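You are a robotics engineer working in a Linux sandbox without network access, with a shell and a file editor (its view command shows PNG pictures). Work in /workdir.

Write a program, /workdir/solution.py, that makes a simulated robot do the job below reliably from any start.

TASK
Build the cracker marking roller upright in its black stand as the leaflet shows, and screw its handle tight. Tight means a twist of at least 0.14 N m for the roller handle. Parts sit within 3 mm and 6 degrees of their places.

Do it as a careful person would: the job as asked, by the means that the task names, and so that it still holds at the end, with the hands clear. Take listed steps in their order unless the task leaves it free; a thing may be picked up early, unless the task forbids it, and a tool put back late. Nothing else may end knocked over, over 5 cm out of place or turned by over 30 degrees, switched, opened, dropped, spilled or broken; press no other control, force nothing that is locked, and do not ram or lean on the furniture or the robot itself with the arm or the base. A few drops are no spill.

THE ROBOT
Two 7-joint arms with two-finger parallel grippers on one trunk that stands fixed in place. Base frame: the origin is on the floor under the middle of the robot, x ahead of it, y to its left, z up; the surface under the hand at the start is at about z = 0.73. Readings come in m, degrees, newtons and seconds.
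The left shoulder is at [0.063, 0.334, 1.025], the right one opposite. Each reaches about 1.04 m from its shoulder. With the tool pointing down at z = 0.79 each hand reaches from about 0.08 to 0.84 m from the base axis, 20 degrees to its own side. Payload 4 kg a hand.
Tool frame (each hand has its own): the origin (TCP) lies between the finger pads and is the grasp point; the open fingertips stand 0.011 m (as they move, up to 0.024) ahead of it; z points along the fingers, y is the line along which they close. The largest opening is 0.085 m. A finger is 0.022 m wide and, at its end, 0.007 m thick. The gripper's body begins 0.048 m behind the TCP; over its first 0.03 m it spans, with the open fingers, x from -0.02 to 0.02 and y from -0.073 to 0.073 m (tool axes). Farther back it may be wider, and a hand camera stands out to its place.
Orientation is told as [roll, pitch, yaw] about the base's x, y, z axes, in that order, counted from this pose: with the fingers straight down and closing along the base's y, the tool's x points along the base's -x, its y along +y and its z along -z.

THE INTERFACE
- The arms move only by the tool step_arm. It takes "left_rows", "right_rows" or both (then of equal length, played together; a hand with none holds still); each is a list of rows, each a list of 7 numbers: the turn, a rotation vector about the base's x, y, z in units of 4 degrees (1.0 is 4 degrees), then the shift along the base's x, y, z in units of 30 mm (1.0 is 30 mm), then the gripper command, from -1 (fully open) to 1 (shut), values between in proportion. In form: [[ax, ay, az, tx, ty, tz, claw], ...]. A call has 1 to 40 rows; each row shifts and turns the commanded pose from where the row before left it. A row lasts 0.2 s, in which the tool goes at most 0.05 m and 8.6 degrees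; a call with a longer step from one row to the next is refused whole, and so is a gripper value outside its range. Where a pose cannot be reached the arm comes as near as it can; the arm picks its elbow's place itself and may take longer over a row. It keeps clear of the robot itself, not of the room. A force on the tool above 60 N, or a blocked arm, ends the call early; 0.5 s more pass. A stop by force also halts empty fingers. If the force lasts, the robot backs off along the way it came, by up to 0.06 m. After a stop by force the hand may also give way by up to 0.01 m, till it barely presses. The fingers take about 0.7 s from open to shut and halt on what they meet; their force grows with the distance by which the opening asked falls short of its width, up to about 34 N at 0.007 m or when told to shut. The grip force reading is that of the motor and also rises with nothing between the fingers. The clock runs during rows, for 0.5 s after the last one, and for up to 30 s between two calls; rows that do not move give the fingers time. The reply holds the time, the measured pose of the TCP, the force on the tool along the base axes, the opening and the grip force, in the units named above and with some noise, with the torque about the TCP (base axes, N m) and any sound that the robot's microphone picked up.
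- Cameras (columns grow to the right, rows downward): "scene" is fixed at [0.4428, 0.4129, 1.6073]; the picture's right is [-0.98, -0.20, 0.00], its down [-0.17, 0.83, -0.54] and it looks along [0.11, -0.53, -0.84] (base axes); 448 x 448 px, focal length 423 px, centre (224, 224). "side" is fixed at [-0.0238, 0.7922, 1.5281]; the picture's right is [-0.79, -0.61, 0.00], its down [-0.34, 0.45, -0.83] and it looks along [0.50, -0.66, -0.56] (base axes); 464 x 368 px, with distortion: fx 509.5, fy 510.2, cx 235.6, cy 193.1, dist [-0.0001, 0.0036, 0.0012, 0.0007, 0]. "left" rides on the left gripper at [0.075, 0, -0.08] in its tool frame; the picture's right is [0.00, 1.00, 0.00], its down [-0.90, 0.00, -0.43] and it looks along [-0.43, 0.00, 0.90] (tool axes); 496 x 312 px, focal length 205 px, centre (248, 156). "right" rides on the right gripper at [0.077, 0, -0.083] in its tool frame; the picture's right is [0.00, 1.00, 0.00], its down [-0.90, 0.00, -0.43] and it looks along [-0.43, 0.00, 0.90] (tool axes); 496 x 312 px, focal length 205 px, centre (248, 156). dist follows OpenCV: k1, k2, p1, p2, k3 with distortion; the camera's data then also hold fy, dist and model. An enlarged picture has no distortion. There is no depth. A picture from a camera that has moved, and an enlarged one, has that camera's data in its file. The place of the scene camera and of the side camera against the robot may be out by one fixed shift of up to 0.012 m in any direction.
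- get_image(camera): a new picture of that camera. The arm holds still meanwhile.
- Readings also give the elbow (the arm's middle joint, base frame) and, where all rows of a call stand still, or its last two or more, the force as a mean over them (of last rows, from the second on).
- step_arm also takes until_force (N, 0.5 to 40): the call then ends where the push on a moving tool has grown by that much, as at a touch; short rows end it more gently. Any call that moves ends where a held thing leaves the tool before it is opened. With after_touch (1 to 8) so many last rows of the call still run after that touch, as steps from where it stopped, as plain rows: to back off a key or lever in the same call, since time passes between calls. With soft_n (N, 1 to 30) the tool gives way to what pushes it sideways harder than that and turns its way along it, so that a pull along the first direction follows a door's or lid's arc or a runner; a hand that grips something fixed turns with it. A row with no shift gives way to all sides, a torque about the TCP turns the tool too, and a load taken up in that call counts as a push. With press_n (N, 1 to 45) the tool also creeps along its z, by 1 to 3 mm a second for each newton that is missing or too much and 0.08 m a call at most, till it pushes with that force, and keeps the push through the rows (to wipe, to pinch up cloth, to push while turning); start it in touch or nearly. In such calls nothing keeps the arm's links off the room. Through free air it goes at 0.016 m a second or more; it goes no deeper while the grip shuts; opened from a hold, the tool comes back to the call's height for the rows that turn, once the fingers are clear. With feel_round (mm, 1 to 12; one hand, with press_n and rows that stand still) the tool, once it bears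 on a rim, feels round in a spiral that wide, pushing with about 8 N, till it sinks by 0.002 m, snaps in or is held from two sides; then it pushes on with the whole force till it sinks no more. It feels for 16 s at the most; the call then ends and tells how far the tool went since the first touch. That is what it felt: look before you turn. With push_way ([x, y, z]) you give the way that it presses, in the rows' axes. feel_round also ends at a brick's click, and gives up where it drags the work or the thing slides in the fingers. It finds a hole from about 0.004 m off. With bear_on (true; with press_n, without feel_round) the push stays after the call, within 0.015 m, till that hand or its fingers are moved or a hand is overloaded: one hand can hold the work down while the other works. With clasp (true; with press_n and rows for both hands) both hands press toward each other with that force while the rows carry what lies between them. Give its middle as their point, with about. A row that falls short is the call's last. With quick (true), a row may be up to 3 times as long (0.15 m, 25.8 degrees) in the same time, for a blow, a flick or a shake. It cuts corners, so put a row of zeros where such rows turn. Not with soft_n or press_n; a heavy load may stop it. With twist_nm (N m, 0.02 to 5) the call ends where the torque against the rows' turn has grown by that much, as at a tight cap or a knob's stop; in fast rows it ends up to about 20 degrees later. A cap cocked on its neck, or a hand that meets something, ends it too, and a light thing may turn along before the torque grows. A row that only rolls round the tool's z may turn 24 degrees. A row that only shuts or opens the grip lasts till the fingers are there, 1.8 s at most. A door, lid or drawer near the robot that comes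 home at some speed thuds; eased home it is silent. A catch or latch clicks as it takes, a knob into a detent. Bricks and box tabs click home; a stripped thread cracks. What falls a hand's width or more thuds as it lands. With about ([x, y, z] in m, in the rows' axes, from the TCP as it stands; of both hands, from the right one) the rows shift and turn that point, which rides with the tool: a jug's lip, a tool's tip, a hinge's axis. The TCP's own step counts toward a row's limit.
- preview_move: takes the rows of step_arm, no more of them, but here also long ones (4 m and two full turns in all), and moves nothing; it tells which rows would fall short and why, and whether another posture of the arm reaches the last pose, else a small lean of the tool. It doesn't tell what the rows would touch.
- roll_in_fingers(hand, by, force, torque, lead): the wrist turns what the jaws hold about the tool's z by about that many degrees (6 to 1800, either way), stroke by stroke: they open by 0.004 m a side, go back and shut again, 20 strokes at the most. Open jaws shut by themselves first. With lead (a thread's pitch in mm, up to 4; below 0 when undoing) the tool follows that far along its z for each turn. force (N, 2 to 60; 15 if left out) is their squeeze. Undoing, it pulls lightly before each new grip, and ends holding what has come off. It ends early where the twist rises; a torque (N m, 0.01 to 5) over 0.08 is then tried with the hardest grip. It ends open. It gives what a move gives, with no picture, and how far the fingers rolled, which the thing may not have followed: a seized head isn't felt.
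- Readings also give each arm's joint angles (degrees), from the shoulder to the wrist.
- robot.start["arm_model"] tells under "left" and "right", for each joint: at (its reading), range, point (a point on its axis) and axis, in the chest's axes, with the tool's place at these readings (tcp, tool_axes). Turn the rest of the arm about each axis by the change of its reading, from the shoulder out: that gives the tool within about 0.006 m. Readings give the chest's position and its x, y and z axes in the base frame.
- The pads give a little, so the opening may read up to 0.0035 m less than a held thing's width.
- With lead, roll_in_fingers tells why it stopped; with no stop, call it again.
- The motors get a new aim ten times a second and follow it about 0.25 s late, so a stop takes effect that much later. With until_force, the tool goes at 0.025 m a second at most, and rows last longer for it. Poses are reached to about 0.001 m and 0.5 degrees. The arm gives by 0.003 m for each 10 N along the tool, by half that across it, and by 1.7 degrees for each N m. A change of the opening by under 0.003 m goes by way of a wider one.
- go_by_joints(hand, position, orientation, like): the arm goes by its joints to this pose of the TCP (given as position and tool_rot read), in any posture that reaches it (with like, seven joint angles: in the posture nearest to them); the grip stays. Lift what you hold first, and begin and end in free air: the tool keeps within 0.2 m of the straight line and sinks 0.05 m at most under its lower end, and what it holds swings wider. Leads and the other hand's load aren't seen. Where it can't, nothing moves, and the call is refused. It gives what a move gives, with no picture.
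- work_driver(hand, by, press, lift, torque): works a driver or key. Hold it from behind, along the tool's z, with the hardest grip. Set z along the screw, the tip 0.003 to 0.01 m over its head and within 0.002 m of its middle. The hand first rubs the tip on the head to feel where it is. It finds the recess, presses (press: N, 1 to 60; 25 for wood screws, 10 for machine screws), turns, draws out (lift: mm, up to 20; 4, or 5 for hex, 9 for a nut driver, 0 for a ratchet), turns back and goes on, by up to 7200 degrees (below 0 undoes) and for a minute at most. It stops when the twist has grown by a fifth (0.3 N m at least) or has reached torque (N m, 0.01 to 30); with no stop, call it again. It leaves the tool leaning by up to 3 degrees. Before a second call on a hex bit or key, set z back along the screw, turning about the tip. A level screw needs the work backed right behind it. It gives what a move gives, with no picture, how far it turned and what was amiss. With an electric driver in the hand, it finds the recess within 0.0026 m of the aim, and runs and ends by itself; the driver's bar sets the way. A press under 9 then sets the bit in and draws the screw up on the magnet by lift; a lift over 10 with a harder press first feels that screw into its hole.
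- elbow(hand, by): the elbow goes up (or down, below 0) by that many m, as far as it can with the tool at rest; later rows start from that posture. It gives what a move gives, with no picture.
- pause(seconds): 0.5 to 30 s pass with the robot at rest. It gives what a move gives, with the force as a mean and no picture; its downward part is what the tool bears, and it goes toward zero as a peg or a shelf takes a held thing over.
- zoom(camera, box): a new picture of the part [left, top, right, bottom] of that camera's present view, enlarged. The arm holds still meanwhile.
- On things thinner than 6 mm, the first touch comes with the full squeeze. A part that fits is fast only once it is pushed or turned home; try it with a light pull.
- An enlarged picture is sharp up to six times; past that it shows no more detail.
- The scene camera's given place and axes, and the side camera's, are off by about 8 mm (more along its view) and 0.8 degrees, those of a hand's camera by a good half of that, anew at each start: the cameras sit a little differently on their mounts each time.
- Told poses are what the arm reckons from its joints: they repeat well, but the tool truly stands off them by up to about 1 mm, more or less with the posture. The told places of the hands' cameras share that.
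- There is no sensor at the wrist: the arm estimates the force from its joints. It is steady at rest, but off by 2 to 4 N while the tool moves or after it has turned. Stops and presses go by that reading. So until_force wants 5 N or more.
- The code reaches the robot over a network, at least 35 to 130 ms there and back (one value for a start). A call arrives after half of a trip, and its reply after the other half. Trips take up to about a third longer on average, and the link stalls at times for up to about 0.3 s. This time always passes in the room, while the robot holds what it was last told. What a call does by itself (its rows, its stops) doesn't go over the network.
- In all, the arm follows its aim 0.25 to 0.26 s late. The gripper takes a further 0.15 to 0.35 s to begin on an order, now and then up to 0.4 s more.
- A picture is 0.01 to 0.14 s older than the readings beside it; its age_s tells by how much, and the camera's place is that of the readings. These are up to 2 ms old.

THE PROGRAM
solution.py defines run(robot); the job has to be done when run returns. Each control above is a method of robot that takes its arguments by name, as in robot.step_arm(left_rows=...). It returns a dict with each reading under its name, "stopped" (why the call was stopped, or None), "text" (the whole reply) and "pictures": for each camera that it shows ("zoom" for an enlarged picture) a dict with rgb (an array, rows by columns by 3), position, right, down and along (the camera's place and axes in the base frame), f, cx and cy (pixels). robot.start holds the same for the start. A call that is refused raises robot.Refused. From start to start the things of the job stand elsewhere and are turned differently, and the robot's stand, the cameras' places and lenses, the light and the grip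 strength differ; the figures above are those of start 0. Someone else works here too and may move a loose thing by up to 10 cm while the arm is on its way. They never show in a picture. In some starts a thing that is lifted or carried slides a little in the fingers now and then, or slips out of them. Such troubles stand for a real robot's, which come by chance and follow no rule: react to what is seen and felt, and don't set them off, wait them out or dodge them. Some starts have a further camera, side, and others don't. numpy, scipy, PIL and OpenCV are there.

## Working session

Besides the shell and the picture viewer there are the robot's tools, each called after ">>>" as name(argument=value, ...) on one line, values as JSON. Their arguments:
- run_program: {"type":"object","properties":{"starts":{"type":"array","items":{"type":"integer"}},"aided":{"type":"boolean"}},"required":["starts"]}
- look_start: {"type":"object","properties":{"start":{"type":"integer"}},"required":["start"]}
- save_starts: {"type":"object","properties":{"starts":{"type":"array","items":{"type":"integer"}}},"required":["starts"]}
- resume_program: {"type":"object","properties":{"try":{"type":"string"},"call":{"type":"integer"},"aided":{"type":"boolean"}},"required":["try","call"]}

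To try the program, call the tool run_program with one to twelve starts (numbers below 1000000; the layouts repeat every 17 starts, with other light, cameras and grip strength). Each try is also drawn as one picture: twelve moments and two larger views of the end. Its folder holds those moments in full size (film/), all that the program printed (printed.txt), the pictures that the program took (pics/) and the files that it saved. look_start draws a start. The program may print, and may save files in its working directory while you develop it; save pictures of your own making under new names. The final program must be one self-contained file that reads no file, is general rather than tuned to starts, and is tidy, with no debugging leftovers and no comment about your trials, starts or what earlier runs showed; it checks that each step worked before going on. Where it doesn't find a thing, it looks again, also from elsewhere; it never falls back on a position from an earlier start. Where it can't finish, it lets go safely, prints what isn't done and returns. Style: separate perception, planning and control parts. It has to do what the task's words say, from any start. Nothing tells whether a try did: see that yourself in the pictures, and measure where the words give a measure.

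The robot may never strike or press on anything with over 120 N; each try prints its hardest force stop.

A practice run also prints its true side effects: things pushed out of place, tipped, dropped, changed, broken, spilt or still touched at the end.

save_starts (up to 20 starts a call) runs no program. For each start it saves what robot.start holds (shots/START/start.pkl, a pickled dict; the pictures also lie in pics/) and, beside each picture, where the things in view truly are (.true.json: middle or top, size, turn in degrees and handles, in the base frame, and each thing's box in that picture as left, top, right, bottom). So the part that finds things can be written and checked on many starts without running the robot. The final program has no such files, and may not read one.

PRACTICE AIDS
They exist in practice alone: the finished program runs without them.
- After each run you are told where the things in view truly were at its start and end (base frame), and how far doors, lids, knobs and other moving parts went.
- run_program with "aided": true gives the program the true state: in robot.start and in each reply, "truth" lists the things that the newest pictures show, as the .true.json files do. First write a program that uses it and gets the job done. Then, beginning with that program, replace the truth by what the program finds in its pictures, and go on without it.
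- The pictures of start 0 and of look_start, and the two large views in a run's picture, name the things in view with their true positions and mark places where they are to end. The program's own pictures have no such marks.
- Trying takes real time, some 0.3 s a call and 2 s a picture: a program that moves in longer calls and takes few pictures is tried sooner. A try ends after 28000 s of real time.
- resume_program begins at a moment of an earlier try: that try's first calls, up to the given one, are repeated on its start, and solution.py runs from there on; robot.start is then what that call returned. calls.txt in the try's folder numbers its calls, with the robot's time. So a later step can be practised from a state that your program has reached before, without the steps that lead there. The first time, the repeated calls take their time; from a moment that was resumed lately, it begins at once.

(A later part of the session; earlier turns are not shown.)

```bash
cd /workdir && cat src/20_plan.py
```

```text
# ======================================================================================
# Planning
# ======================================================================================

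class ArmModel:
    """Kinematics of one arm, for many postures at once."""

    def __init__(self, start, hand):
        model = start["arm_model"][hand]
        chest = Pose(np.array(start["chest position"]), np.array(start["chest axes"]).T)
        self.reference = np.radians(model["at"])
        self.low, self.high = np.radians(model["range"]).T
        self.low[5] = 0    # the wrist is to bend one way only, so that no route flips it
        self.points = chest.apply(model["point"])
        self.axes = unit(np.array(model["axis"]) @ chest.R.T)
        tool_axes = Rotation.from_matrix(chest.R @ np.array(model["tool_axes"]).T).as_matrix()
        self.tool = Pose(chest.apply(model["tcp"]), tool_axes)

    def forward(self, joints):
        """The TCP's places and orientations, and each joint's point and axis."""
        joints = np.atleast_2d(joints)
        R, shift = np.tile(np.eye(3), (len(joints), 1, 1)), np.zeros((len(joints), 3))
        points, axes = [], []
        for point, axis, angle in zip(self.points, self.axes, (joints - self.reference).T):
            points.append(R @ point + shift)
            axes.append(R @ axis)
            R = R @ turn(angle[:, None] * axis)
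            shift = points[-1] - R @ point
        return R @ self.tool.p + shift, R @ self.tool.R, np.stack(points, 1), np.stack(axes, 1)

    def pose(self, joints):
        p, R, _, _ = self.forward(joints)
        return Pose(p[0], R[0])

    def solve(self, p, R, joints, rounds):
        """Least-motion steps toward the poses, as the robot takes them; also what is left over."""
        lever = 0.3
        for _ in range(rounds):
            now_p, now_R, points, axes = self.forward(joints)
            error = np.hstack([p - now_p, lever * turn_between(now_R, R)])
            rows = np.concatenate([np.cross(axes, now_p[:, None] - points), lever * axes], 2)
            normal = rows.transpose(0, 2, 1) @ rows + 1e-4 * np.eye(6)
            step = (rows @ np.linalg.solve(normal, error[..., None]))[..., 0]
            step /= np.maximum(1, np.abs(step).max(1, keepdims=True) / 0.4)
            joints = np.clip(joints + step, self.low, self.high)
        return joints, np.linalg.norm(error, axis=1)

    def limit_margin(self, joints):
        return np.minimum(joints - self.low, self.high - joints).min(-1)


def joint_way(start, goal):
    """How far apart postures are; the last joint, which only turns the hand, counts for less."""
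    return np.linalg.norm((start - goal) * (1, 1, 1, 1, 1, 1, 0.4), axis=-1)


def hand_balls(opening):
    """Balls (x, y, z, radius) in the tool frame that fill the gripper, its camera and the wrist."""
    side, tip = opening / 2, fingertip_reach(opening)
    finger = [(x, side + 0.0035, tip - back, 0.0035)
              for x in (-0.0075, 0, 0.0075) for back in (0.0035, 0.011, 0.019, 0.027, 0.034)]
    finger += [(x, side + 0.008, tip - back, 0.006)
               for x in (-0.004, 0.004) for back in (0.012, 0.022, 0.032)]
    finger += [(0, side + 0.010, tip - 0.046, 0.014), (0, side + 0.022, tip - 0.052, 0.013),
               (0, side / 2 + 0.042, tip / 2 - 0.064, 0.015), (0, 0.060, -0.078, 0.016),
               (0.008, side / 2 + 0.010, tip / 2 - 0.062, 0.012),
               (-0.008, side / 2 + 0.010, tip / 2 - 0.062, 0.012),
               (0, 0.010, -0.066, 0.020), (0, 0.026, -0.088, 0.022),
               (-0.044, 0.008, -0.092, 0.014), (-0.044, 0.008, -0.112, 0.014),
               (0.058, 0.020, -0.172, 0.032)]
    middle = [(0, 0, -0.125, 0.040), (0, 0, -0.165, 0.050), (0, 0, -0.21, 0.052),
              (0, 0, -0.26, 0.056), (0.052, 0, -0.110, 0.012), (0.082, 0, -0.099, 0.023)]
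    return np.vstack([finger, np.array(finger) * [1, -1, 1, 1], middle])


def thing_balls(kind, pose):
    """Balls that fill a part at this pose."""
    radius, _, half_length = HALF_SIZE[kind]
    if kind in DISCS:
        angles = np.linspace(0, 2 * np.pi, 10, endpoint=False)
        ring = radius - half_length
        balls = [(ring * np.cos(a), ring * np.sin(a), 0, half_length) for a in angles]
    else:
        balls = [(0, 0, z, 0.015) for z in np.linspace(-0.018, 0.018, 4)]
    if kind == "axle":
        balls += [(0, 0, half_length + z, 0.007) for z in np.linspace(0.01, ROD_LENGTH, 12)]
    balls = np.array(balls)
    return np.c_[pose.apply(balls[:, :3]), balls[:, 3]]


def place_balls(balls, p, R):
    """Tool-frame balls at many tool poses: an array of poses by balls by 4."""
    centres = balls[:, :3] @ R.transpose(0, 2, 1) + p[:, None]
    return np.concatenate([centres, np.broadcast_to(balls[:, 3:], (len(p), len(balls), 1))], 2)


class Obstacles:
    """Boxes and cylinders, with the distance of balls from the nearest of them."""

    def __init__(self):
        self.solids = []

    def add(self, pose, half, is_round=False):
        self.solids.append((pose, np.asarray(half, float), is_round))

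    def add_between(self, low, high):
        self.add(Pose((np.array(low) + high) / 2), (np.array(high) - low) / 2)

    def add_thing(self, thing):
        self.add(thing.pose, thing.half, thing.kind in DISCS)
        if thing.kind == "axle":
            middle = thing.pose @ Pose((thing.half[2] + ROD_LENGTH / 2) * EZ)
            self.add(middle, (ROD_RADIUS, ROD_RADIUS, ROD_LENGTH / 2), True)

    def clearance(self, balls):
        nearest = np.full(balls.shape[:-1], 1.0)
        for pose, half, is_round in self.solids:
            local = np.abs(pose.local(balls[..., :3]))
            if is_round:
                over = np.stack([np.hypot(local[..., 0], local[..., 1]) - half[0],
                                 local[..., 2] - half[2]], -1)
            else:
                over = local - half
            distance = np.linalg.norm(np.maximum(over, 0), axis=-1) + np.minimum(over.max(-1), 0)
            nearest = np.minimum(nearest, distance)
        return (nearest - balls[..., 3]).min(-1)


def room_obstacles(scene):
    """The fixed furniture, placed by the board that lies on it, and the robot's own frame."""
    room = Obstacles()
    if scene.board is None:
        room.add_between((-1, -2, 0), (2, 2, 0.88))
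        room.add_between((0.66, -2, 0), (2, 2, 1.0))
        nearest_x, farthest_x, y = 0.36, 0.60, -0.05
    else:
        nearest_x = farthest_x = scene.board.pose.p[0]
        y = scene.board.pose.p[1] + 0.01
    room.add_between((-1, -2, 1.25), (farthest_x - 0.05, y - 0.43, 2))     # shelf on the right
    room.add_between((-1, -2, 1.07), (farthest_x - 0.15, y - 0.54, 1.3))   # its brackets
    room.add_between((-1, -2, 0), (2, y - 0.64, 2))                        # wall on the right
    room.add_between((nearest_x + 0.35, -2, 1.43), (2, 2, 2))              # shelves ahead
    room.add_between((nearest_x + 0.57, -2, 0), (2, 2, 2))                 # wall ahead
    room.add_between((-0.3, -0.5, 0), (0.17, 0.5, 0.75))                   # the arms' plinth
    room.add_between((-0.2, -0.06, 0), (0.0, 0.06, 2))                     # the mast
    room.add_between((-0.2, -0.16, 1.55), (0.08, 0.16, 2))                 # the head
    return room


def table_obstacles(scene, without=None):
    """Everything that stands or lies on the table."""
    things = Obstacles()
    for thing in scene.loose:
        if thing is not without:
            things.add_thing(thing)
    if scene.leaflet is not None:
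        slant = LEAFLET_HEIGHT / np.cos(LEAFLET_LEAN)
        face = scene.leaflet @ Pose(np.zeros(3), turn(LEAFLET_LEAN * EY))
        things.add(face @ Pose(np.array([0.05, 0, slant / 2])),
                   (0.05, LEAFLET_WIDTH / 2 + 0.015, slant / 2 + 0.005))
    elif scene.board is not None:
        things.add_between((scene.board.pose.p[0] + 0.22, -2, 0), (2, 2, TABLE_Z + LEAFLET_HEIGHT))
    if scene.stand is not None:
        things.add_thing(scene.stand)
    if scene.mounted:
        shoulder = Pose(scene.on_rod(0), scene.axle.R)
        radius = HALF_SIZE["guide ring" if scene.stack_height else "long spacer"][0]
        things.add(shoulder, (ROD_RADIUS, ROD_RADIUS, ROD_LENGTH + 0.002), True)
        things.add(shoulder.shifted(-0.02 * EZ), (radius, radius, 0.02 + scene.stack_height), True)
    if "handle" in scene.mounted:
        things.add(Pose(scene.on_rod(ROD_LENGTH)), (0.017, 0.017, 0.05), True)
    return things


def surface_obstacles(scene):
    surfaces = Obstacles()
    surfaces.add_between((-1, -2, 0), (2, 2, TABLE_Z))
    if scene.board is not None:
        surfaces.add_thing(scene.board)
    return surfaces


class Grip(NamedTuple):
    """How a part is taken."""
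    lean: int    # of the hand against the part's axis, in degrees
    along: float = 0.0    # how far from the usual place, along that axis


@dataclass(eq=False)
class Stroke:
    """Straight moves of one hand: a route by the joints ends at the first of the poses."""
    poses: list
    cost: float = 0.0
    hold: Pose = None    # the part's pose in the tool frame, where the stroke grasps one
    grip: Grip = None
    joints: np.ndarray = None
    hand: str = None

    def samples(self, count=4):
        poses = [self.poses[0]]
        for start, end in zip(self.poses, self.poses[1:]):
            poses += [start.toward(end, (k + 1) / count) for k in range(count)]
        return np.array([pose.p for pose in poses]), np.array([pose.R for pose in poses])


class Planner:
    """Chooses postures for strokes and finds routes between postures that touch nothing."""

    ARM_MARGIN = 0.015
    ROUTE_MARGIN = 0.012
    STROKE_MARGIN = 0.003

    def __init__(self, start, scene):
        self.arms = {hand: ArmModel(start, hand) for hand in HANDS}
        self.scene = scene
        self.random = np.random.default_rng(0)

    def _link_balls(self, points):
        shoulder, elbow, wrist = points[:, 1], points[:, 3], points[:, 5]
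        centres = [shoulder + share * (elbow - shoulder) for share in (0.3, 0.5, 0.7, 0.85, 1)]
        centres += [elbow + share * (wrist - elbow) for share in (0.2, 0.4, 0.6, 0.8, 1)]
        return np.concatenate([np.stack(centres, 1), np.full((len(points), 10, 1), 0.064)], 2)

    def _other_arm(self, hand, postures):
        other = HANDS[1 - HANDS.index(hand)]
        p, R, points, _ = self.arms[other].forward(postures[other])
        hand_part = np.array([(0.02, 0, z, 0.085) for z in (-0.04, -0.12, -0.2)])
        return np.vstack([self._link_balls(points)[0], place_balls(hand_part, p, R)[0]])

    def _arm_clearance(self, hand, joints, postures):
        """Distance of the links from the room, the table's things, the other arm and the base."""
        arm = self.arms[hand]
        p, R, points, _ = arm.forward(joints)
        links = self._link_balls(points)
        hand_part = place_balls(np.array([(0.02, 0, z, 0.08) for z in (-0.04, -0.12, -0.2)]), p, R)
        solids = Obstacles()
        solids.solids = table_obstacles(self.scene).solids + surface_obstacles(self.scene).solids
        room = room_obstacles(self.scene)
        own_base = Obstacles()
        own_base.add(Pose(arm.points[0]), (0.07, 0.07, 0.19), True)
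        outer = np.concatenate([links[:, 6:], hand_part], 1)
        whole = np.concatenate([links, hand_part], 1)
        other = self._other_arm(hand, postures)
        between = (np.linalg.norm(whole[:, :, None, :3] - other[:, :3], axis=-1)
                   - whole[:, :, None, 3] - other[:, 3]).min((1, 2))
        return np.minimum.reduce([solids.clearance(links), room.clearance(links), between - 0.01,
                                  room.clearance(place_balls(hand_balls(0.06), p, R)),
                                  own_base.clearance(outer)])

    def _seeds(self, hand, p, R):
        """Rough elbow-up postures for each pose: several elbow swings, each with several wrist rolls."""
        arm = self.arms[hand]
        reach = p - 0.31 * R[:, :, 2] - arm.points[1]
        sense = np.sign(arm.axes[0][2])
        bearing = np.arctan2(reach[:, 1], reach[:, 0])
        seeds = []
        for elbow_swing in (-0.9, -0.45, 0, 0.45, 0.9):
            for roll, bend in ((0, 1.0), (1.5, 1.0), (-1.5, 1.0), (2.6, 0.6), (-2.6, 0.6)):
                joints = np.tile([0, 0.7, elbow_swing, 1.5, roll, bend, 0], (len(p), 1))
                joints[:, 0] = sense * bearing + 0.6 * elbow_swing
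                _, seed_R, _, axes = arm.forward(joints)
                twist = np.einsum("ni,ni->n", turn_between(seed_R, R), axes[:, 6])
                joints[:, 6] = np.clip(twist, -2.8, 2.8)
                seeds.append(joints)
        return np.stack(seeds, 1)

    def rank(self, hand, strokes, postures, opening, things, load=None, effort=0.2, limit=120):
        """The strokes that this hand can make, best first, with each posture to begin them in.

        effort is the cost of a radian of the way there.
        """
        arm = self.arms[hand]
        if not strokes:
            return []
        p, R = (np.array(part) for part in zip(*(stroke.samples() for stroke in strokes)))
        steps = p.shape[1]
        balls = hand_balls(opening) if load is None else np.vstack([hand_balls(opening), load])
        gaps = things.clearance(place_balls(balls, p.reshape(-1, 3), R.reshape(-1, 3, 3)))
        gaps = gaps.reshape(-1, steps).min(1)
        wrist_reach = np.linalg.norm(p - 0.31 * R[..., 2] - arm.points[1], axis=-1)
        costs = np.array([stroke.cost for stroke in strokes]) + 60 * np.maximum(0, 0.02 - gaps)
        usable = np.flatnonzero((gaps > self.STROKE_MARGIN) & (wrist_reach.max(1) < 0.735)
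                                & (wrist_reach.min(1) > 0.25))
        usable = usable[np.argsort(costs[usable], kind="stable")][:limit]
        if not len(usable):
            return []

        seeds = self._seeds(hand, p[usable, 0], R[usable, 0])
        seeds = np.concatenate([seeds, np.tile(postures[hand], (len(usable), 1, 1))], 1)
        index = np.repeat(usable, seeds.shape[1])
        first, error = arm.solve(p[index, 0], R[index, 0], seeds.reshape(-1, 7), 25)
        sane = (error < 1e-3) & (first[:, 1] > -0.2) & (np.abs(first[:, [0, 2]]).max(1) < 2.0)
        index, first = index[sane], first[sane]
        joints, extra = first, np.zeros(len(first))
        for step in range(steps):
            if not len(index):
                return []
            moved, error = arm.solve(p[index, step], R[index, step], joints, 5)
            margin = arm.limit_margin(moved)
            room = self._arm_clearance(hand, moved, postures)
            extra = np.maximum(extra, 4 * np.maximum(0, 25 * DEG - margin)
                               + 12 * np.maximum(0, 0.06 - room)
                               + 0.4 * np.maximum(0, np.abs(moved[:, 6]) - 100 * DEG))
            good = ((error < 1e-3) & (margin > 5 * DEG) & (room > self.ARM_MARGIN)
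                    & (np.abs(moved - joints).max(1) < 0.6))
            index, first, joints, extra = index[good], first[good], moved[good], extra[good]
        if not len(index):
            return []
        is_roofed = self._arm_clearance(hand, self._raised(hand, first), postures) < 0
        total = (costs[index] + extra + 2 * is_roofed + effort * joint_way(first, postures[hand])
                 + 0.15 * np.abs(first[:, 2]) + 0.1 * np.abs(first[:, 4]))
        ranked = {}
        for k in np.argsort(total):
            stroke = replace(strokes[index[k]], cost=total[k], joints=first[k], hand=hand)
            ranked.setdefault((index[k], *np.round(first[k, [2, 4, 6]] / 1.2)), stroke)
        return list(ranked.values())

    def route(self, hand, goal, postures, opening, load=None):
        """Postures to pass on the way to the goal, each reached straight by the joints, or None."""
        arm, start = self.arms[hand], postures[hand]
        balls = hand_balls(opening) if load is None else np.vstack([hand_balls(opening), load])
        things = table_obstacles(self.scene)
        things.solids += surface_obstacles(self.scene).solids

        def spare(joints):
            p, R, _, _ = arm.forward(joints)
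            return np.minimum(things.clearance(place_balls(balls, p, R)) - self.ROUTE_MARGIN,
                              self._arm_clearance(hand, joints, postures) - self.ARM_MARGIN)

        ends = np.array([start, goal])
        allowed = np.minimum(spare(ends), 0) - 1e-4

        def is_clear(a, b):
            joints = np.linspace(a, b, 3 + int(np.abs(b - a).max() / 0.025))
            from_ends = np.abs(joints[:, None] - ends).max(-1)
            needed = (allowed + 0.08 * from_ends).min(1).clip(None, 0.015)
            return bool(np.all(spare(joints) >= needed))

        if is_clear(start, goal):
            return [goal]
        raised = self._raised(hand, ends)
        for between in (raised[:1], raised[1:], raised):
            path = [start, *between, goal]
            if all(is_clear(a, b) for a, b in zip(path, path[1:])):
                return path[1:]
        return self._search(arm, start, goal, raised, spare, is_clear)

    def _raised(self, hand, joints):
        """These postures with the hand lifted over all that stands on the table."""
        p, R, _, _ = self.arms[hand].forward(joints)
        p[:, 2] = np.maximum(p[:, 2] + 0.04, 1.03)
        return self.arms[hand].solve(p, R, joints, 12)[0]

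    def _search(self, arm, start, goal, raised, spare, is_clear):
        """Grow a tree of free straight moves from each end until they can be joined."""
        shares = self.random.uniform(0, 1, (400, 1))
        samples = raised[0] + shares * (raised[1] - raised[0]) + self.random.normal(0, 0.35, (400, 7))
        samples = samples[(arm.limit_margin(samples) > 8 * DEG) & (spare(samples) > 0.02)]
        length = np.abs(samples - start).max(1) + np.abs(samples - goal).max(1)
        trees = [[start]], [[goal]]
        for joints in [*raised, *samples[np.argsort(length)][:50]]:
            branches = []
            for tree in trees:
                near = sorted(tree, key=lambda path: (len(path), np.abs(path[-1] - joints).max()))
                branches.append(next((path for path in near[:4] if is_clear(path[-1], joints)), None))
            if all(branch is not None for branch in branches):
                return [*branches[0][1:], joints, *branches[1][::-1]]
            for tree, branch in zip(trees, branches):
                if branch is not None:
                    tree.append([*branch, joints])
        return None

    def legs(self, hand, start, goal):
        """Split a straight joint move into legs along which the tool itself goes nearly straight."""
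        p = self.arms[hand].forward(np.linspace(start, goal, 15))[0]
        along = unit(p[-1] - p[0])
        bulge = np.linalg.norm(np.cross(p - p[0], along), axis=1).max()
        sag = min(p[0, 2], p[-1, 2]) - p[:, 2].min()
        if bulge < 0.12 and sag < 0.03:
            return [goal]
        middle = (start + goal) / 2
        return self.legs(hand, start, middle) + self.legs(hand, middle, goal)
```

```bash
cd /workdir && cat src/21_strokes.py src/30_control.py
```

```text
# The grips from which a part can be mounted, each with its cost, and those with which it can
# be carried to another place.
MOUNT_GRIPS = {
    "axle": {Grip(70): 0, Grip(62): 0.1, Grip(78): 0.2},
    "handle": {Grip(0): 0, Grip(15): 0.1, Grip(30): 0.3},
    **dict.fromkeys(DISCS, {Grip(lean): 0.01 * max(0, lean - 30) for lean in (10, 20, 30, 42, 50, 56)}),
}
CARRY_GRIPS = {
    "axle": {Grip(lean, along): 15 * along for lean in (90, 70, 110, -90) for along in (0, 0.035, 0.06, 0.085, 0.11)},
    "handle": {Grip(lean): 0 for lean in (0, 180, *range(-135, -29, 15), *range(30, 136, 15))},
    **dict.fromkeys(DISCS, {Grip(lean): 0 for lean in (0, 20, -20, 40, -40, 60, 80)}),
}
HOVER = 0.06          # above a grasp, where the hand takes a close look
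PAD_CLEARANCE = 0.0012


def pad_outline(kind):
    """Points round the ends of both pads, shut on such a part and open, in the tool frame."""
    width, opening = grip_width(kind), open_width(kind)
    tip = fingertip_reach(width)
    outline = [(x, 0) for x in np.linspace(-1, 1, 7)] + [(x, back) for x in (-1, 1) for back in (0.005, 0.01, 0.02)]
    return np.array([(x * PAD_HALF_WIDTH, side * y, tip - back) for x, back in outline for side in (-1, 1)
                     for y in (width / 2, opening / 2 + PAD_THICKNESS)])


def hand_on_part(kind, grip):
    """The tool's pose in the frame of a part that it holds with this grip."""
    lean = grip.lean * DEG
    R, tip = hand_rotation(0, lean), fingertip_reach(grip_width("rod" if grip.along else kind))
    if kind not in DISCS:
        height, depth = (0.019, 0.007) if kind == "axle" else (0.03 * np.cos(lean) ** 3 * 0.6, 0.009)
        depth += 0.004 * (kind == "handle") * np.cos(lean) ** 8
        return Pose((height + grip.along) * EZ - R @ ((tip - depth) * EZ), R)
    # The pads' lowest corner stays just above the disc's underside, and their cut with the
    # disc's middle plane is centred on its axis.
    bite, slope = min(HALF_SIZE[kind][2] - 0.0015, 0.008), max(np.tan(abs(lean)), 1e-3)
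    near, far = -bite * slope, min(bite / slope, 2 * PAD_HALF_WIDTH / np.cos(lean) - bite * slope)
    side = 1 if lean >= 0 else -1
    corner = np.array([side * (near + far) / 2, 0, -bite])
    return Pose(corner - R @ (-side * PAD_HALF_WIDTH, 0, tip), R)


def body_clears(obstacles, pose, opening):
    """Whether the hand behind its pads keeps off these obstacles."""
    balls = hand_balls(opening)
    balls = balls[balls[:, 2] < fingertip_reach(opening) - 0.04]
    return obstacles.clearance(np.c_[pose.apply(balls[:, :3]), balls[:, 3]]) > 0.005


def grasp_strokes(thing, grips, scene):
    """Ways down onto a part; grips maps each grip to its cost."""
    kind, surfaces, itself = thing.kind, surface_obstacles(scene), Obstacles()
    itself.add_thing(thing)
    if kind in DISCS:
        frames = [Pose(thing.pose.p, swing(EZ, side * thing.pose.axis)) for side in (1, -1)
                  if side * thing.pose.axis[2] > -0.3]
        downhill = np.arctan2(thing.pose.axis[1], thing.pose.axis[0]) if thing.tilt > 5 * DEG else 0
        yaws = downhill + np.arange(0, 360, 15) * DEG
        lifts = np.arange(0, 0.0021 if kind == "marking wheel" else 0.0036, 0.0005)
    else:
        frames, yaws, lifts = [thing.pose], np.arange(4) * 90 * DEG, np.arange(0, 0.0061, 0.0005)
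    strokes = []
    for grip, frame, yaw in product(grips, frames, yaws):
        part = frame @ upright((0, 0, 0), yaw)
        grasp = part @ hand_on_part(kind, grip)
        askew = abs(grasp.R[2, 1])
        if askew > 0.35 or grasp.axis[2] > -0.35:
            continue
        between = gripped(kind, grasp.inverse() @ part)
        opening = open_width(between)
        points = np.pad(grasp.apply(pad_outline(between)) + lifts[:, None, None] * EZ, ((0, 0), (0, 0), (0, 1)))
        enough = lifts[surfaces.clearance(points) > PAD_CLEARANCE]
        if len(enough) and body_clears(surfaces, grasp, opening) and body_clears(itself, grasp, opening):
            grasp = grasp.shifted(enough[0] * EZ)
            cost = grips[grip] + 250 * enough[0] + 3 * askew
            strokes.append(Stroke([grasp.shifted(HOVER * EZ), grasp], cost, grasp.inverse() @ part, grip))
    return strokes


def is_free(stroke, thing, scene):
    """Whether the open hand keeps off all other things on this way down to a part."""
    balls = place_balls(hand_balls(open_width(gripped(thing.kind, stroke.hold))), *stroke.samples())
    return table_obstacles(scene, thing).clearance(balls).min() > 0.0015


def seat_of(kind, scene):
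    """Where a part's middle is when it meets the rod's tip or the socket's rim, and when it is down."""
    half = HALF_SIZE[kind][2]
    if kind == "axle":
        return scene.axle.p + SOCKET_DEPTH * EZ, scene.axle.p
    below = ROD_LENGTH - HANDLE_LEAD_IN if kind == "handle" else scene.stack_height
    return scene.on_rod(ROD_LENGTH + half), scene.on_rod(below + half)


def tool_for(kind, hold, place, near, scene):
    """The tool's pose, turned least from orientation near, that sets the held part upright at a place."""
    R = swing(near @ hold.axis, EZ) @ near
    if kind == "axle":
        across = scene.stand.pose.R.T @ R @ hold.R[:, 0]
        R = turn(-((np.arctan2(across[1], across[0]) + np.pi / 4) % (np.pi / 2) - np.pi / 4) * EZ) @ R
    return Pose(place - R @ hold.p, R)


def backward(pose):
    """The level direction from a hand's camera toward its fingers' other side."""
    return -unit(np.cross(pose.R[:, 1], EZ)) * np.sign(np.cross(pose.R[:, 1], EZ) @ (pose.R[:, 0] + 0.5 * pose.axis))


def withdrawn(pose):
    return pose.shifted(-WITHDRAW * pose.axis)


def mount_strokes(kind, hold, scene):
    """Ways to mount a held part: a view of its seat, the way down, and the way back."""
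    meets, home = seat_of(kind, scene)
    strokes = []
    for yaw in np.arange(0, 360, 90 if kind == "axle" else 15) * DEG:
        near = scene.stand.pose.R @ turn(yaw * EZ) @ hold.R.T
        above = tool_for(kind, hold, meets + 0.015 * EZ, near, scene)
        down = tool_for(kind, hold, home + 0.008 * EZ, near, scene)
        back = {"axle": 0.08, "handle": 0.045}.get(kind, 0.07)
        poses = [above.shifted(back * backward(above) + 0.005 * EZ), above, down]
        if kind == "handle":
            poses += [down.turned(turn(-share * SCREW_STROKE * EZ), home) for share in (0.5, 1)]
            poses += [withdrawn(poses[-1])]
        poses += [withdrawn(down)]
        strokes.append(Stroke(poses, 0, hold))
    return strokes


def neighbours(things, scene):
    """The other loose parts that lie near enough to these to be in a hand's way, the nearest first."""
    own = Obstacles()
    for thing in things:
        own.add_thing(thing)
    gaps = {other: own.clearance(thing_balls(other.kind, other.pose)) for other in scene.loose if other not in things}
    return sorted((other for other in gaps if gaps[other] < 0.06), key=gaps.get)


def free_spots(scene):
    """A few roomy places on the board, near where both hands work with ease."""
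    spots = scene.board.pose.apply(shift_grid((0.1, 0.3, 0), 0.02) + 0.012 * EZ)
    room = table_obstacles(scene).clearance(np.pad(spots, ((0, 0), (0, 1)))[:, None])
    costs = np.linalg.norm((spots - AHEAD)[:, :2], axis=1) + 4 * np.maximum(0, 0.09 - room)
    chosen = []
    for k in np.argsort(costs):
        if room[k] > 0.04 and all(np.linalg.norm(spots[k] - other) > 0.07 for other in chosen):
            chosen.append(spots[k])
    return chosen[:3]


def set_down_strokes(kind, hold, spots, scene):
    """Ways to set a held part down: discs flat, the axle lying, the handle standing if it can."""
    lying = [turn(90 * DEG * EY) @ turn(roll * DEG * EZ) for roll in range(0, 360, 90)]
    stances = [(np.eye(3), 0)] * (kind != "axle") + [(R, 3) for R in lying if kind not in DISCS]
    stances += [(turn(np.pi * EX), 0)] * (kind in DISCS)
    surfaces, strokes = surface_obstacles(scene), []
    for (rank, spot), (stance, cost) in product(enumerate(spots), stances):
        down = scene.settled(kind, Pose(spot, stance)) @ hold.inverse()
        if down.axis[2] > -0.3 or not body_clears(surfaces, down, open_width(gripped(kind, hold))):
            continue
        for yaw in np.arange(0, 360, 20) * DEG:
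            turned = down.turned(turn(yaw * EZ), spot)
            top_turned_away = max(0.0, (turned @ hold).axis[0] + 0.7) * (kind == "handle" and cost > 0)
            strokes.append(Stroke([turned.shifted(HOVER * EZ), turned], cost + 0.4 * rank + top_turned_away, hold))
    return strokes


def view_strokes(target, sight, camera, yaws, leans, play=0.03):
    """Poses in which the target lies at about sight in the camera's frame; angles in degrees.

    The earlier yaws and leans are the better ones.
    """
    strokes = []
    for shift, (y, yaw), (k, lean) in product(shift_grid((play,) * 3, play), enumerate(yaws), enumerate(leans)):
        R = hand_rotation(yaw * DEG, lean * DEG)
        cost = 0.35 * np.abs(shift).sum() / play + 0.15 * y + 0.25 * k
        strokes.append(Stroke([Pose(target + shift - R @ camera.mount.apply(sight), R)], cost))
    return strokes


def parking_strokes(hand):
    """Poses at the hand's own side of the table, out of the other arm's way."""
    side = 1 if hand == "left" else -1
    return [Stroke([Pose(np.array([x, side * y, 1.0]), hand_rotation(yaw * DEG, lean * DEG))], x - 6 * y)
            for x, y, yaw, lean in product((0.34, 0.42, 0.5), (0.36, 0.43, 0.5), (150, 180, 210), (0, 20, 40))]


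# ======================================================================================
# Control
# ======================================================================================

class Hand:
    """One arm with its gripper and camera: the robot's calls in metres and radians."""

    ROW_SHIFT, ROW_TURN, ROW_SECONDS, MAX_ROWS = 0.03, 4 * DEG, 0.2, 40

    def __init__(self, robot, name, readings):
        self.robot, self.name, self.readings = robot, name, readings
        self.claw = -1.0
        self.camera = Camera(robot.start["pictures"][name], self.pose)
        self.held = None    # the part in the fingers, posed in the tool frame
        self.held_width = 0.0

    def _reading(self, what):
        return np.array(self.readings[f"{self.name}_{what}"], float)

    @property
    def pose(self):
        R = Rotation.from_euler("xyz", self._reading("tool_rot"), degrees=True).as_matrix()
        return Pose(self._reading("position"), R @ FINGERS_DOWN)

    @property
    def joints(self):
        return np.radians(self._reading("joint angles"))

    @property
    def opening(self):
        return float(self._reading("width"))

    @property
    def load(self):
        """Balls that fill the held part, in the tool frame."""
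        return None if self.held is None else thing_balls(self.held.kind, self.held.pose)

    def _call(self, control, **arguments):
        try:
            reply = getattr(self.robot, control)(**arguments)
        except self.robot.Refused as refusal:
            raise Refusal(f"the robot refused a move of the {self.name} arm ({refusal})") from refusal
        self.readings.update(reply)
        if self.held is not None and self.opening < self.held_width - 0.006:
            part, self.held = self.held, None
            self.open_for(part.kind, part.pose)
            raise Trouble(f"the {part.kind} has left the fingers")
        return reply["stopped"]

    def follow(self, poses, settle=2, **options):
        """Pass these poses, one to a row, and come to rest; gives why it was stopped, or None."""
        poses = [self.pose, *poses]
        steps = [(turn_between(a.R, b.R) / self.ROW_TURN, (b.p - a.p) / self.ROW_SHIFT)
                 for a, b in zip(poses, poses[1:])] + [(np.zeros(3), np.zeros(3))] * settle
        rows = [[*map(float, rotation), *map(float, shift), self.claw] for rotation, shift in steps]
        for first in range(0, len(rows), self.MAX_ROWS):
            part = {f"{self.name}_rows": rows[first:first + self.MAX_ROWS]}
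            stopped = self._call("step_arm", **part, **options)
            if stopped:
                return stopped
        return None

    def move(self, goal, speed=0.08, **options):
        """Go straight to a pose; gives why the move was stopped, or None."""
        start = self.pose
        distance, angle = start.gap(goal)
        count = int(np.ceil(max(distance / (speed * self.ROW_SECONDS), angle / (6 * DEG), 1)))
        return self.follow([start.toward(goal, (k + 1) / count) for k in range(count)], **options)

    def reach(self, goal, speed=0.08, within=0.003):
        """Go straight to a pose through free air, and make sure of having got there."""
        for _ in range(3):
            stopped = self.move(goal, speed)
            if stopped or self.pose.gap(goal)[0] < within:
                break
        if self.pose.gap(goal)[0] > within + 0.003:
            raise Trouble(f"the {self.name} hand fell short of its aim ({stopped})")

    def feel(self, goal, force=6.0):
        """Go straight toward a pose until something is in the way; gives the way that is left.

        The force reading wavers, so only a second stop at the same place counts as a touch.
        """
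        left = np.inf
        for _ in range(6):
            stopped = self.move(goal, 0.025, until_force=force)
            before, left = left, self.pose.gap(goal)[0]
            if not stopped or left < 0.003 or before - left < 0.004:
                break
        return left

    def rest(self, rows=2):
        self.follow([], rows)

    def set_opening(self, opening):
        """Open or shut the fingers and wait for them; what they open from is no longer held."""
        if opening > self.opening + 0.002:
            self.held = None
        self.claw = float(np.clip(1 - 2 * opening / MAX_OPENING, -1, 1))
        self.rest(3)

    def open_for(self, kind, hold):
        """Open as far as it takes to go round a part that has this pose in the tool frame."""
        self.set_opening(open_width(gripped(kind, hold)))

    def grip(self, part):
        """Shut the fingers on a part, given in the tool frame, and make sure of its width."""
        self.set_opening(0)
        if not -0.005 < self.opening - grip_width(gripped(part.kind, part.pose)) < 0.003:
            raise Trouble(f"the fingers shut to {self.opening:.3f} m, which is not the {part.kind}")
        self.held, self.held_width = part, self.opening

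    def torque_at_rest(self):
        """The mean torque about the vertical while the arm stands still."""
        torques = []
        for _ in range(4):
            self.rest(1)
            torques.append(self._reading("torque")[2])
        return float(np.mean(torques))

    def go_by_joints(self, goal, joints):
        """Go to a pose in the posture nearest to these joints."""
        angles = Rotation.from_matrix(goal.R @ FINGERS_DOWN).as_euler("xyz", degrees=True)
        stopped = self._call("go_by_joints", hand=self.name, position=goal.p.tolist(),
                             orientation=angles.tolist(), like=np.degrees(joints).tolist())
        if stopped:
            raise Trouble(f"the {self.name} arm did not get there ({stopped})")

    def look(self, box, past_hand=True, past_load=True):
        """The part [left, top, right, bottom] of the camera's view, enlarged.

        What the hand or its load hides is left out, unless they are themselves to be seen.
        """
        raw = self.robot.zoom(camera=self.name, box=[int(v) for v in box])["pictures"]["zoom"]
        picture = Picture(raw, self.camera, self.pose.p)
        hiding = [hand_balls(self.opening)] if past_hand else []
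        if past_load and self.held is not None:
            hiding.append(self.load + (0, 0, 0, 0.003))
            picture.hide_within((picture.tool @ self.held.pose).apply(hull_points(self.held.kind)))
        for balls in hiding:
            picture.hide_behind_balls(picture.tool.apply(balls[:, :3]), balls[:, 3])
        return picture

    def look_at(self, places, radius, **options):
        """An enlarged picture of balls of this radius round places in the room."""
        return self.look(self.camera.box_around(self.pose.local(places), radius), **options)
```

```bash
cd /workdir && cat src/40_job.py
```

```text
# ======================================================================================
# The job
# ======================================================================================

class Builder:
    """Takes the leaflet's steps in their order, and looks or feels whether each one worked."""

    ATTEMPTS = 7
    CARRYING = 0.6    # the cost of a radian of the way with a part in the hand
    PADS_BOX, SURVEY_BOX = (0.26, 0.56, 0.74, 0.93), (1 / 6, 0, 5 / 6, 2 / 3)    # shares of the view
    SOFT_GRIP = grip_width("handle") - 0.0025
    TIGHT = 0.24    # N m as felt; well over the 0.14 asked for, since the reading wavers

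    def __init__(self, robot):
        self.robot, self.scene = robot, Scene()
        self.planner = Planner(robot.start, self.scene)
        readings = dict(robot.start)
        self.hands = {name: Hand(robot, name, readings) for name in HANDS}
        self.parking = {}    # the posture in which each arm waits

    # ---- Getting about ----

    @property
    def postures(self):
        return {name: hand.joints for name, hand in self.hands.items()}

    @property
    def holder(self):
        return next((hand for hand in self.hands.values() if hand.held is not None), None)

    def rank(self, hand, strokes, opening, without=None, load=None, effort=None):
        """The strokes that a hand can make while the other arm is parked, best first."""
        postures = {**self.postures, **self.parking, hand.name: hand.joints}
        effort = (0.15 if hand.held is None else self.CARRYING) if effort is None else effort
        return self.planner.rank(hand.name, strokes, postures, opening, table_obstacles(self.scene, without),
                                 load, effort)

    def follow_route(self, hand, strokes):
        """Go to the beginning of the best stroke to which there is a free route; gives that stroke."""
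        arm = self.planner.arms[hand.name]
        for stroke in strokes[:6]:
            route = self.planner.route(hand.name, stroke.joints, self.postures, hand.opening, hand.load)
            if route is None:
                continue
            try:
                for posture in route:
                    for leg in self.planner.legs(hand.name, hand.joints, posture):
                        hand.go_by_joints(arm.pose(leg), leg)
            except Refusal:
                continue
            hand.reach(stroke.poses[0])
            return stroke
        raise Trouble(f"there is no free way for the {hand.name} arm")

    def park(self, hand):
        if hand.name not in self.parking or np.abs(hand.joints - self.parking[hand.name]).max() > 5 * DEG:
            strokes = self.planner.rank(hand.name, parking_strokes(hand.name), self.postures, hand.opening,
                                        table_obstacles(self.scene), hand.load)
            self.follow_route(hand, strokes)
            self.parking[hand.name] = hand.joints

    def travel(self, hand, strokes):
        """Park the other arm, then go to the beginning of the best stroke; gives that stroke."""
        for other in self.hands.values():
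            if other is not hand:
                self.park(other)
        return self.follow_route(hand, strokes)

    def go_and_view(self, hand, target, sight, yaws, leans, play):
        strokes = view_strokes(target, sight, hand.camera, yaws, leans, play)
        self.travel(hand, self.rank(hand, strokes, hand.opening, load=hand.load))

    # ---- Looking ----

    def board_from_afar(self):
        """Roughly where the board's middle is, by the fixed camera; else a place ahead of the robot."""
        height, width, _ = self.robot.start["pictures"]["scene"]["rgb"].shape
        raw = self.robot.zoom(camera="scene", box=[0, 0, width, height])["pictures"]["zoom"]
        board = find_board([Picture(raw, Camera(raw, Pose(np.zeros(3))), np.zeros(3))])
        return AHEAD if board is None else board.pose.p

    def look_over_board(self, middle):
        """Two pictures, turned against each other, from each hand over its half; also of its pads."""
        views, pads = {name: [] for name in HANDS}, {name: [] for name in HANDS}
        for (name, hand), side in zip(self.hands.items(), (1, -1)):
            size = np.tile(hand.camera.size, 2)
            for shift, yaws in (((0.035, side * 0.2, 0), (180, 168, 192)),
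                                ((0.01, side * 0.19, 0), 180 + side * np.array([90, -90, 65, -65]))):
                self.go_and_view(hand, middle + shift, (0, -0.1, 0.44), yaws, (25, 18), 0.03)
                if self.scene.board is None:
                    pads[name].append(hand.look(size * self.PADS_BOX, past_hand=False))
                views[name].append(hand.look(size * self.SURVEY_BOX))
        return views, pads

    def calibrate_cameras(self, views, pads):
        """Find the board, and with its help where the hands' cameras truly sit."""
        pictures = sum(views.values(), [])
        for name, hand in self.hands.items():
            if not calibrate(hand.camera, pads[name], hand.opening):
                raise Trouble(f"the {name} camera does not show its pads")
        for _ in range(2):
            board = find_board(pictures)
            if board is None:
                raise Trouble("the board is not to be seen")
            for name, hand in self.hands.items():
                calibrate(hand.camera, pads[name], hand.opening, board, views[name])
        self.scene.board = find_board(pictures)

    def survey(self):
        """Find the stand and the loose parts; look again from elsewhere while some are missing."""
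        wanted = STEPS[len(self.scene.mounted):]
        for again in range(3):
            first = self.scene.board is None
            middle = self.board_from_afar() if first else self.scene.board.pose.p
            stray = self.planner.random.uniform(-0.05, 0.05, 3) * (1, 1, 0.5) * (again > 0)
            views, pads = self.look_over_board(middle + stray)
            if first:
                self.calibrate_cameras(views, pads)
            read_survey(self.scene, sum(views.values(), []), wanted)
            if len(self.scene.loose) == len(wanted):
                break

    def update(self, thing, seen):
        self.scene.loose[self.scene.loose.index(thing)] = seen
        return seen

    def look_closely(self, hand, thing):
        """The loose part as the hand above it sees it."""
        picture = hand.look_at(thing.pose.p, 0.08 if thing.kind == "axle" else 0.055)
        seen = see_again(thing, picture, self.scene)
        if seen is None:
            raise Trouble(f"the {thing.kind} is no longer where it was")
        if seen.kind == "handle" and (not seen.hole_known or abs(seen.pose.axis[2]) > 0.7):
            seen = with_hole_found(seen, picture)
        return self.update(thing, seen)

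    def find_hole(self, handle):
        """Look at an end of the lying handle to tell which one has the hole."""
        bearing = np.degrees(np.arctan2(handle.pose.axis[1], handle.pose.axis[0]))
        yaws = bearing + np.array([0, 180, 25, -25, 205, 155])
        options = []
        for hand in self.hands.values():
            strokes = view_strokes(handle.pose.p, (0, 0, 0.21), hand.camera, yaws, (-20, -10, 65), 0.015)
            options += self.rank(hand, strokes, hand.opening)[:4]
        hand, strokes = self.best_hand(options, "see the handle's end")
        self.travel(hand, strokes)
        return self.look_closely(hand, handle)

    def look_into_hand(self, hand):
        part = hand.held
        places = hand.pose.apply(part.pose.apply(np.outer((0, 0.05 * (part.kind == "axle")), EZ)))
        seen = see_held(part, hand.look_at(places, np.hypot(*part.half[1:]) + 0.012, past_load=False))
        if seen is None:
            raise Trouble(f"the {part.kind} is not to be seen between the fingers")
        hand.held = seen

    def look_at_seat(self, hand):
        """Look at the stand and the rod's tip; gives whether they are where they were."""
        scene = self.scene
        top = scene.on_rod(ROD_LENGTH) if scene.mounted else scene.stand.pose.p
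        if see_seat(scene, hand.look_at([scene.stand.pose.p, top], (0.085, 0.015))):
            return True
        stand = find_stand(scene, [hand.look((0, 0, *hand.camera.size))])
        if stand is None:
            raise Trouble("the stand is no longer where it was")
        scene.place_stand(stand)
        return False

    def confirm(self, hand, kind, place):
        """Make sure by sight that the newest part is in its place, if need be from other sides."""
        for yaws in (None, (180, 150, 210, 120, 240), (90, 270, 60, 300, 135, 225)):
            if yaws is not None:
                self.go_and_view(hand, place, (0, 0, 0.26), yaws, (55, -5), 0.02)
            if is_in_place(kind, Pose(place, self.scene.axle.R), hand.look_at(place, 0.05)):
                return
        raise Trouble(f"the {kind} is not to be seen in its place")

    # ---- Choosing ----

    def best_hand(self, options, purpose):
        """The hand with the best of these ranked strokes, and its own strokes."""
        if not options:
            raise Trouble(f"neither hand can {purpose}")
        options = sorted(options, key=lambda stroke: stroke.cost)
        return self.hands[options[0].hand], [stroke for stroke in options if stroke.hand == options[0].hand]

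    def rank_mounts(self, hand, kind, hold, effort=None):
        return self.rank(hand, mount_strokes(kind, hold, self.scene), open_width(kind), effort=effort)

    def rank_set_downs(self, hand, kind, hold, spots, without=None, effort=None):
        strokes = set_down_strokes(kind, hold, spots, self.scene)
        return self.rank(hand, strokes, open_width(gripped(kind, hold)), without, thing_balls(kind, hold), effort)

    def rank_grasps(self, things, grips, onward):
        """Grasps of any of these parts after which the hand can go on, as {stroke: part}.

        onward(hand, grip) lists the strokes with which it can, and their cost is added in.
        """
        strokes, grasps = {thing: grasp_strokes(thing, grips, self.scene) for thing in things}, {}
        grips = {stroke.grip for thing in things for stroke in strokes[thing]}
        for hand in self.hands.values():
            following = {grip: onward(hand, grip)[:60] for grip in grips}
            for thing, between in product(things, (things[0].kind, "rod")):
                useful = [stroke for stroke in strokes[thing]
                          if following[stroke.grip] and gripped(thing.kind, stroke.hold) == between]
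                for stroke in self.rank(hand, useful, open_width(between), thing):
                    stroke.cost += min(then.cost + self.CARRYING * joint_way(stroke.joints, then.joints)
                                       for then in following[stroke.grip])
                    grasps[stroke] = thing
        return grasps

    def grasps_to_mount(self, things):
        kind = things[0].kind
        return self.rank_grasps(things, MOUNT_GRIPS[kind], lambda hand, grip: self.rank_mounts(
            hand, kind, hand_on_part(kind, grip).inverse(), effort=0))

    def grasps_to_set_down(self, thing, spots):
        kind = thing.kind
        return self.rank_grasps([thing], CARRY_GRIPS[kind], lambda hand, grip: self.rank_set_downs(
            hand, kind, hand_on_part(kind, grip).inverse(), spots, thing, effort=0))

    # ---- Handling ----

    def pick_up(self, grasps):
        """Lift a part by the best of these grasps; gives the hand, or None if it has to be planned anew."""
        hand, strokes = self.best_hand(list(grasps), "grasp the part")
        kind = grasps[strokes[0]].kind
        hand.open_for(kind, strokes[0].hold)
        planned = self.travel(hand, strokes)
        hand.open_for(kind, planned.hold)
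        before = grasps[planned]
        thing = self.look_closely(hand, before)
        stroke = min(grasp_strokes(thing, {planned.grip: 0}, self.scene), default=None,
                     key=lambda stroke: stroke.poses[0].gap(hand.pose)[1])
        if stroke is None or stroke.poses[0].gap(hand.pose)[1] > 20 * DEG or not is_free(stroke, thing, self.scene):
            return None
        hover, grasp = stroke.poses
        hand.reach(hover, within=0.001)
        try:
            if hand.feel(grasp) > 0.003:
                raise Trouble(f"the fingers met something on their way down to the {kind}")
            hand.grip(replace(thing, pose=stroke.hold.shifted(hand.pose.local(grasp.p) * (1, 0, 1))))
            self.scene.loose.remove(thing)
        except Trouble:
            hand.open_for(kind, stroke.hold)
            raise
        finally:
            hand.move(hover)
        if gripped(kind, stroke.hold) != "rod":
            self.look_into_hand(hand)
        return hand

    def set_down(self, hand, spots=None):
        kind = hand.held.kind
        spots = spots or free_spots(self.scene)
        stroke = self.travel(hand, self.rank_set_downs(hand, kind, hand.held.pose, spots))
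        hover, down = stroke.poses
        hand.feel(down.shifted(-0.004 * EZ))
        self.scene.loose.append(replace(hand.held, pose=self.scene.settled(kind, hand.pose @ hand.held.pose)))
        hand.open_for(kind, hand.held.pose)
        hand.reach(hover)

    def move_aside(self, things):
        """Bring the first of these parts that can be grasped to a roomy spot."""
        for thing in things:
            spots = free_spots(self.scene)
            grasps = self.grasps_to_set_down(thing, spots)
            if grasps:
                hand = self.pick_up(grasps)
                if hand is not None:
                    self.set_down(hand, spots)
                return
        raise Trouble(f"neither hand can grasp the {things[0].kind}")

    def fetch(self, kind):
        """Take a part in such a way that it can be mounted, moving it or its neighbours first if need be."""
        for _ in range(6):
            things = [thing for thing in self.scene.loose if thing.kind == kind]
            if not things:
                raise Trouble(f"no {kind} is to be seen")
            if kind == "handle" and not things[0].hole_known and abs(things[0].pose.axis[2]) < 0.7:
                things = [self.find_hole(things[0])]
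            grasps = self.grasps_to_mount(things)
            if grasps:
                hand = self.pick_up(grasps)
                if hand is not None:
                    return hand
            else:
                self.move_aside(things + neighbours(things, self.scene))
        raise Trouble(f"the {kind} could not be taken so that it can be mounted")

    def lower_into_place(self, hand):
        """Lower the held part into the socket or down the rod; gives whether it went in."""
        kind, scene = hand.held.kind, self.scene
        meets, home = seat_of(kind, scene)

        def tool(place):
            return tool_for(kind, hand.held.pose, place, hand.pose.R, scene)

        hand.reach(tool(meets + 0.015 * EZ))
        self.look_into_hand(hand)
        hand.reach(tool(meets + 0.015 * EZ))
        above = tool(meets + 0.005 * EZ)
        hand.reach(above, 0.03, within=0.0004)
        beyond = -0.001 if kind in DISCS else 0.002
        try:
            if hand.feel(tool(home - beyond * EZ)) - beyond < (0.004 if kind == "handle" else 0.007):
                return True
        except Trouble:
            if hand.held is not None:
                raise
            return True
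        hand.reach(above.shifted(0.012 * EZ), 0.04)
        return False

    def offer(self, hand):
        """Bring the held part down to its seat; if it does not go in, look anew from another side."""
        kind, tried = hand.held.kind, []
        for _ in range(3):
            strokes = self.rank_mounts(hand, kind, hand.held.pose)
            strokes.sort(key=lambda stroke: stroke.cost + sum(stroke.poses[0].gap(pose)[1] < 25 * DEG for pose in tried))
            tried.append(self.travel(hand, strokes).poses[0])
            if self.look_at_seat(hand) and self.lower_into_place(hand):
                return
        raise Trouble(f"the {kind} did not go in as it was held")

    def felt_twist(self, hand):
        """The twist that the gripped handle bears: how much torque goes when the fingers open."""
        gripped = hand.torque_at_rest()
        hand.set_opening(open_width("handle"))
        return gripped - hand.torque_at_rest()

    def screw_tight(self, hand):
        """Turn the handle, which rests on the thread, in quarter turns until it is tight; gives the twist."""
        middle = self.scene.on_rod(ROD_LENGTH)
        start, turned, step = hand.pose.shifted(0.001 * EZ), 0, 30 * DEG
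        hand.held = None

        def tool(angle):
            sunk = THREAD_PITCH * min(turned / (2 * np.pi), HANDLE_TURNS)
            return start.turned(turn(-angle * EZ), middle).shifted(-sunk * EZ)

        while turned < (HANDLE_TURNS + 3) * 2 * np.pi:
            hand.set_opening(self.SOFT_GRIP)
            slack, angle = hand.opening, 0
            if slack < self.SOFT_GRIP + 0.001:
                raise Trouble("the handle is not between the fingers")
            while angle < SCREW_STROKE - 3 * DEG:
                stopped = hand.move(tool(min(angle + step, SCREW_STROKE)), twist_nm=0.2)
                now = -turn_between(tool(angle).R, hand.pose.R)[2]
                angle, turned = angle + now, turned + max(now, 1 * DEG)
                if stopped or hand.opening > slack + 0.0007:
                    twist = self.felt_twist(hand)
                    if twist > self.TIGHT:
                        return twist
                    hand.set_opening(self.SOFT_GRIP)
            hand.set_opening(open_width("handle"))
            hand.follow([tool(back) for back in np.linspace(angle, 0, 16)[1:]])
        raise Trouble("the handle turns without getting tight")

    def mount(self, kind):
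        hand = self.fetch(kind)
        self.offer(hand)
        _, place = seat_of(kind, self.scene)
        self.scene.mounted.append(kind)
        try:
            try:
                if kind == "handle":
                    print(f"The handle bears a twist of {self.screw_tight(hand):.2f} N m.")
                    place = place - HANDLE_TURNS * THREAD_PITCH * EZ
            finally:
                hand.set_opening(open_width(kind))
                hand.move(withdrawn(hand.pose))
            self.confirm(hand, kind, place)
        except Trouble:
            self.scene.mounted.pop()
            raise

    def build(self):
        """Mount the parts in their order; after a trouble, look over everything and try again."""
        attempts, is_current = 0, False
        while len(self.scene.mounted) < len(STEPS):
            kind = STEPS[len(self.scene.mounted)]
            try:
                if self.holder is not None:
                    self.set_down(self.holder)
                if not is_current:
                    self.survey()
                self.mount(kind)
                attempts, is_current = 0, True
                print(f"Step {len(self.scene.mounted)}: the {kind} is in place.")
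            except Trouble as trouble:
                attempts, is_current = attempts + 1, False
                print(f"With the {kind}: {trouble}.")
                if attempts == self.ATTEMPTS:
                    return

    def finish(self):
        """Put down whatever is held and take both hands clear."""
        for hand in sorted(self.hands.values(), key=lambda hand: hand.held is None):
            try:
                if hand.held is not None:
                    self.set_down(hand)
                self.park(hand)
            except Trouble as trouble:
                print(f"While clearing the {hand.name} hand: {trouble}.")


def run(robot):
    builder = Builder(robot)
    builder.build()
    builder.finish()
    missing = STEPS[len(builder.scene.mounted):]
    print(f"Not done; still to be mounted: {', '.join(missing)}." if missing else "The roller is built.")
```

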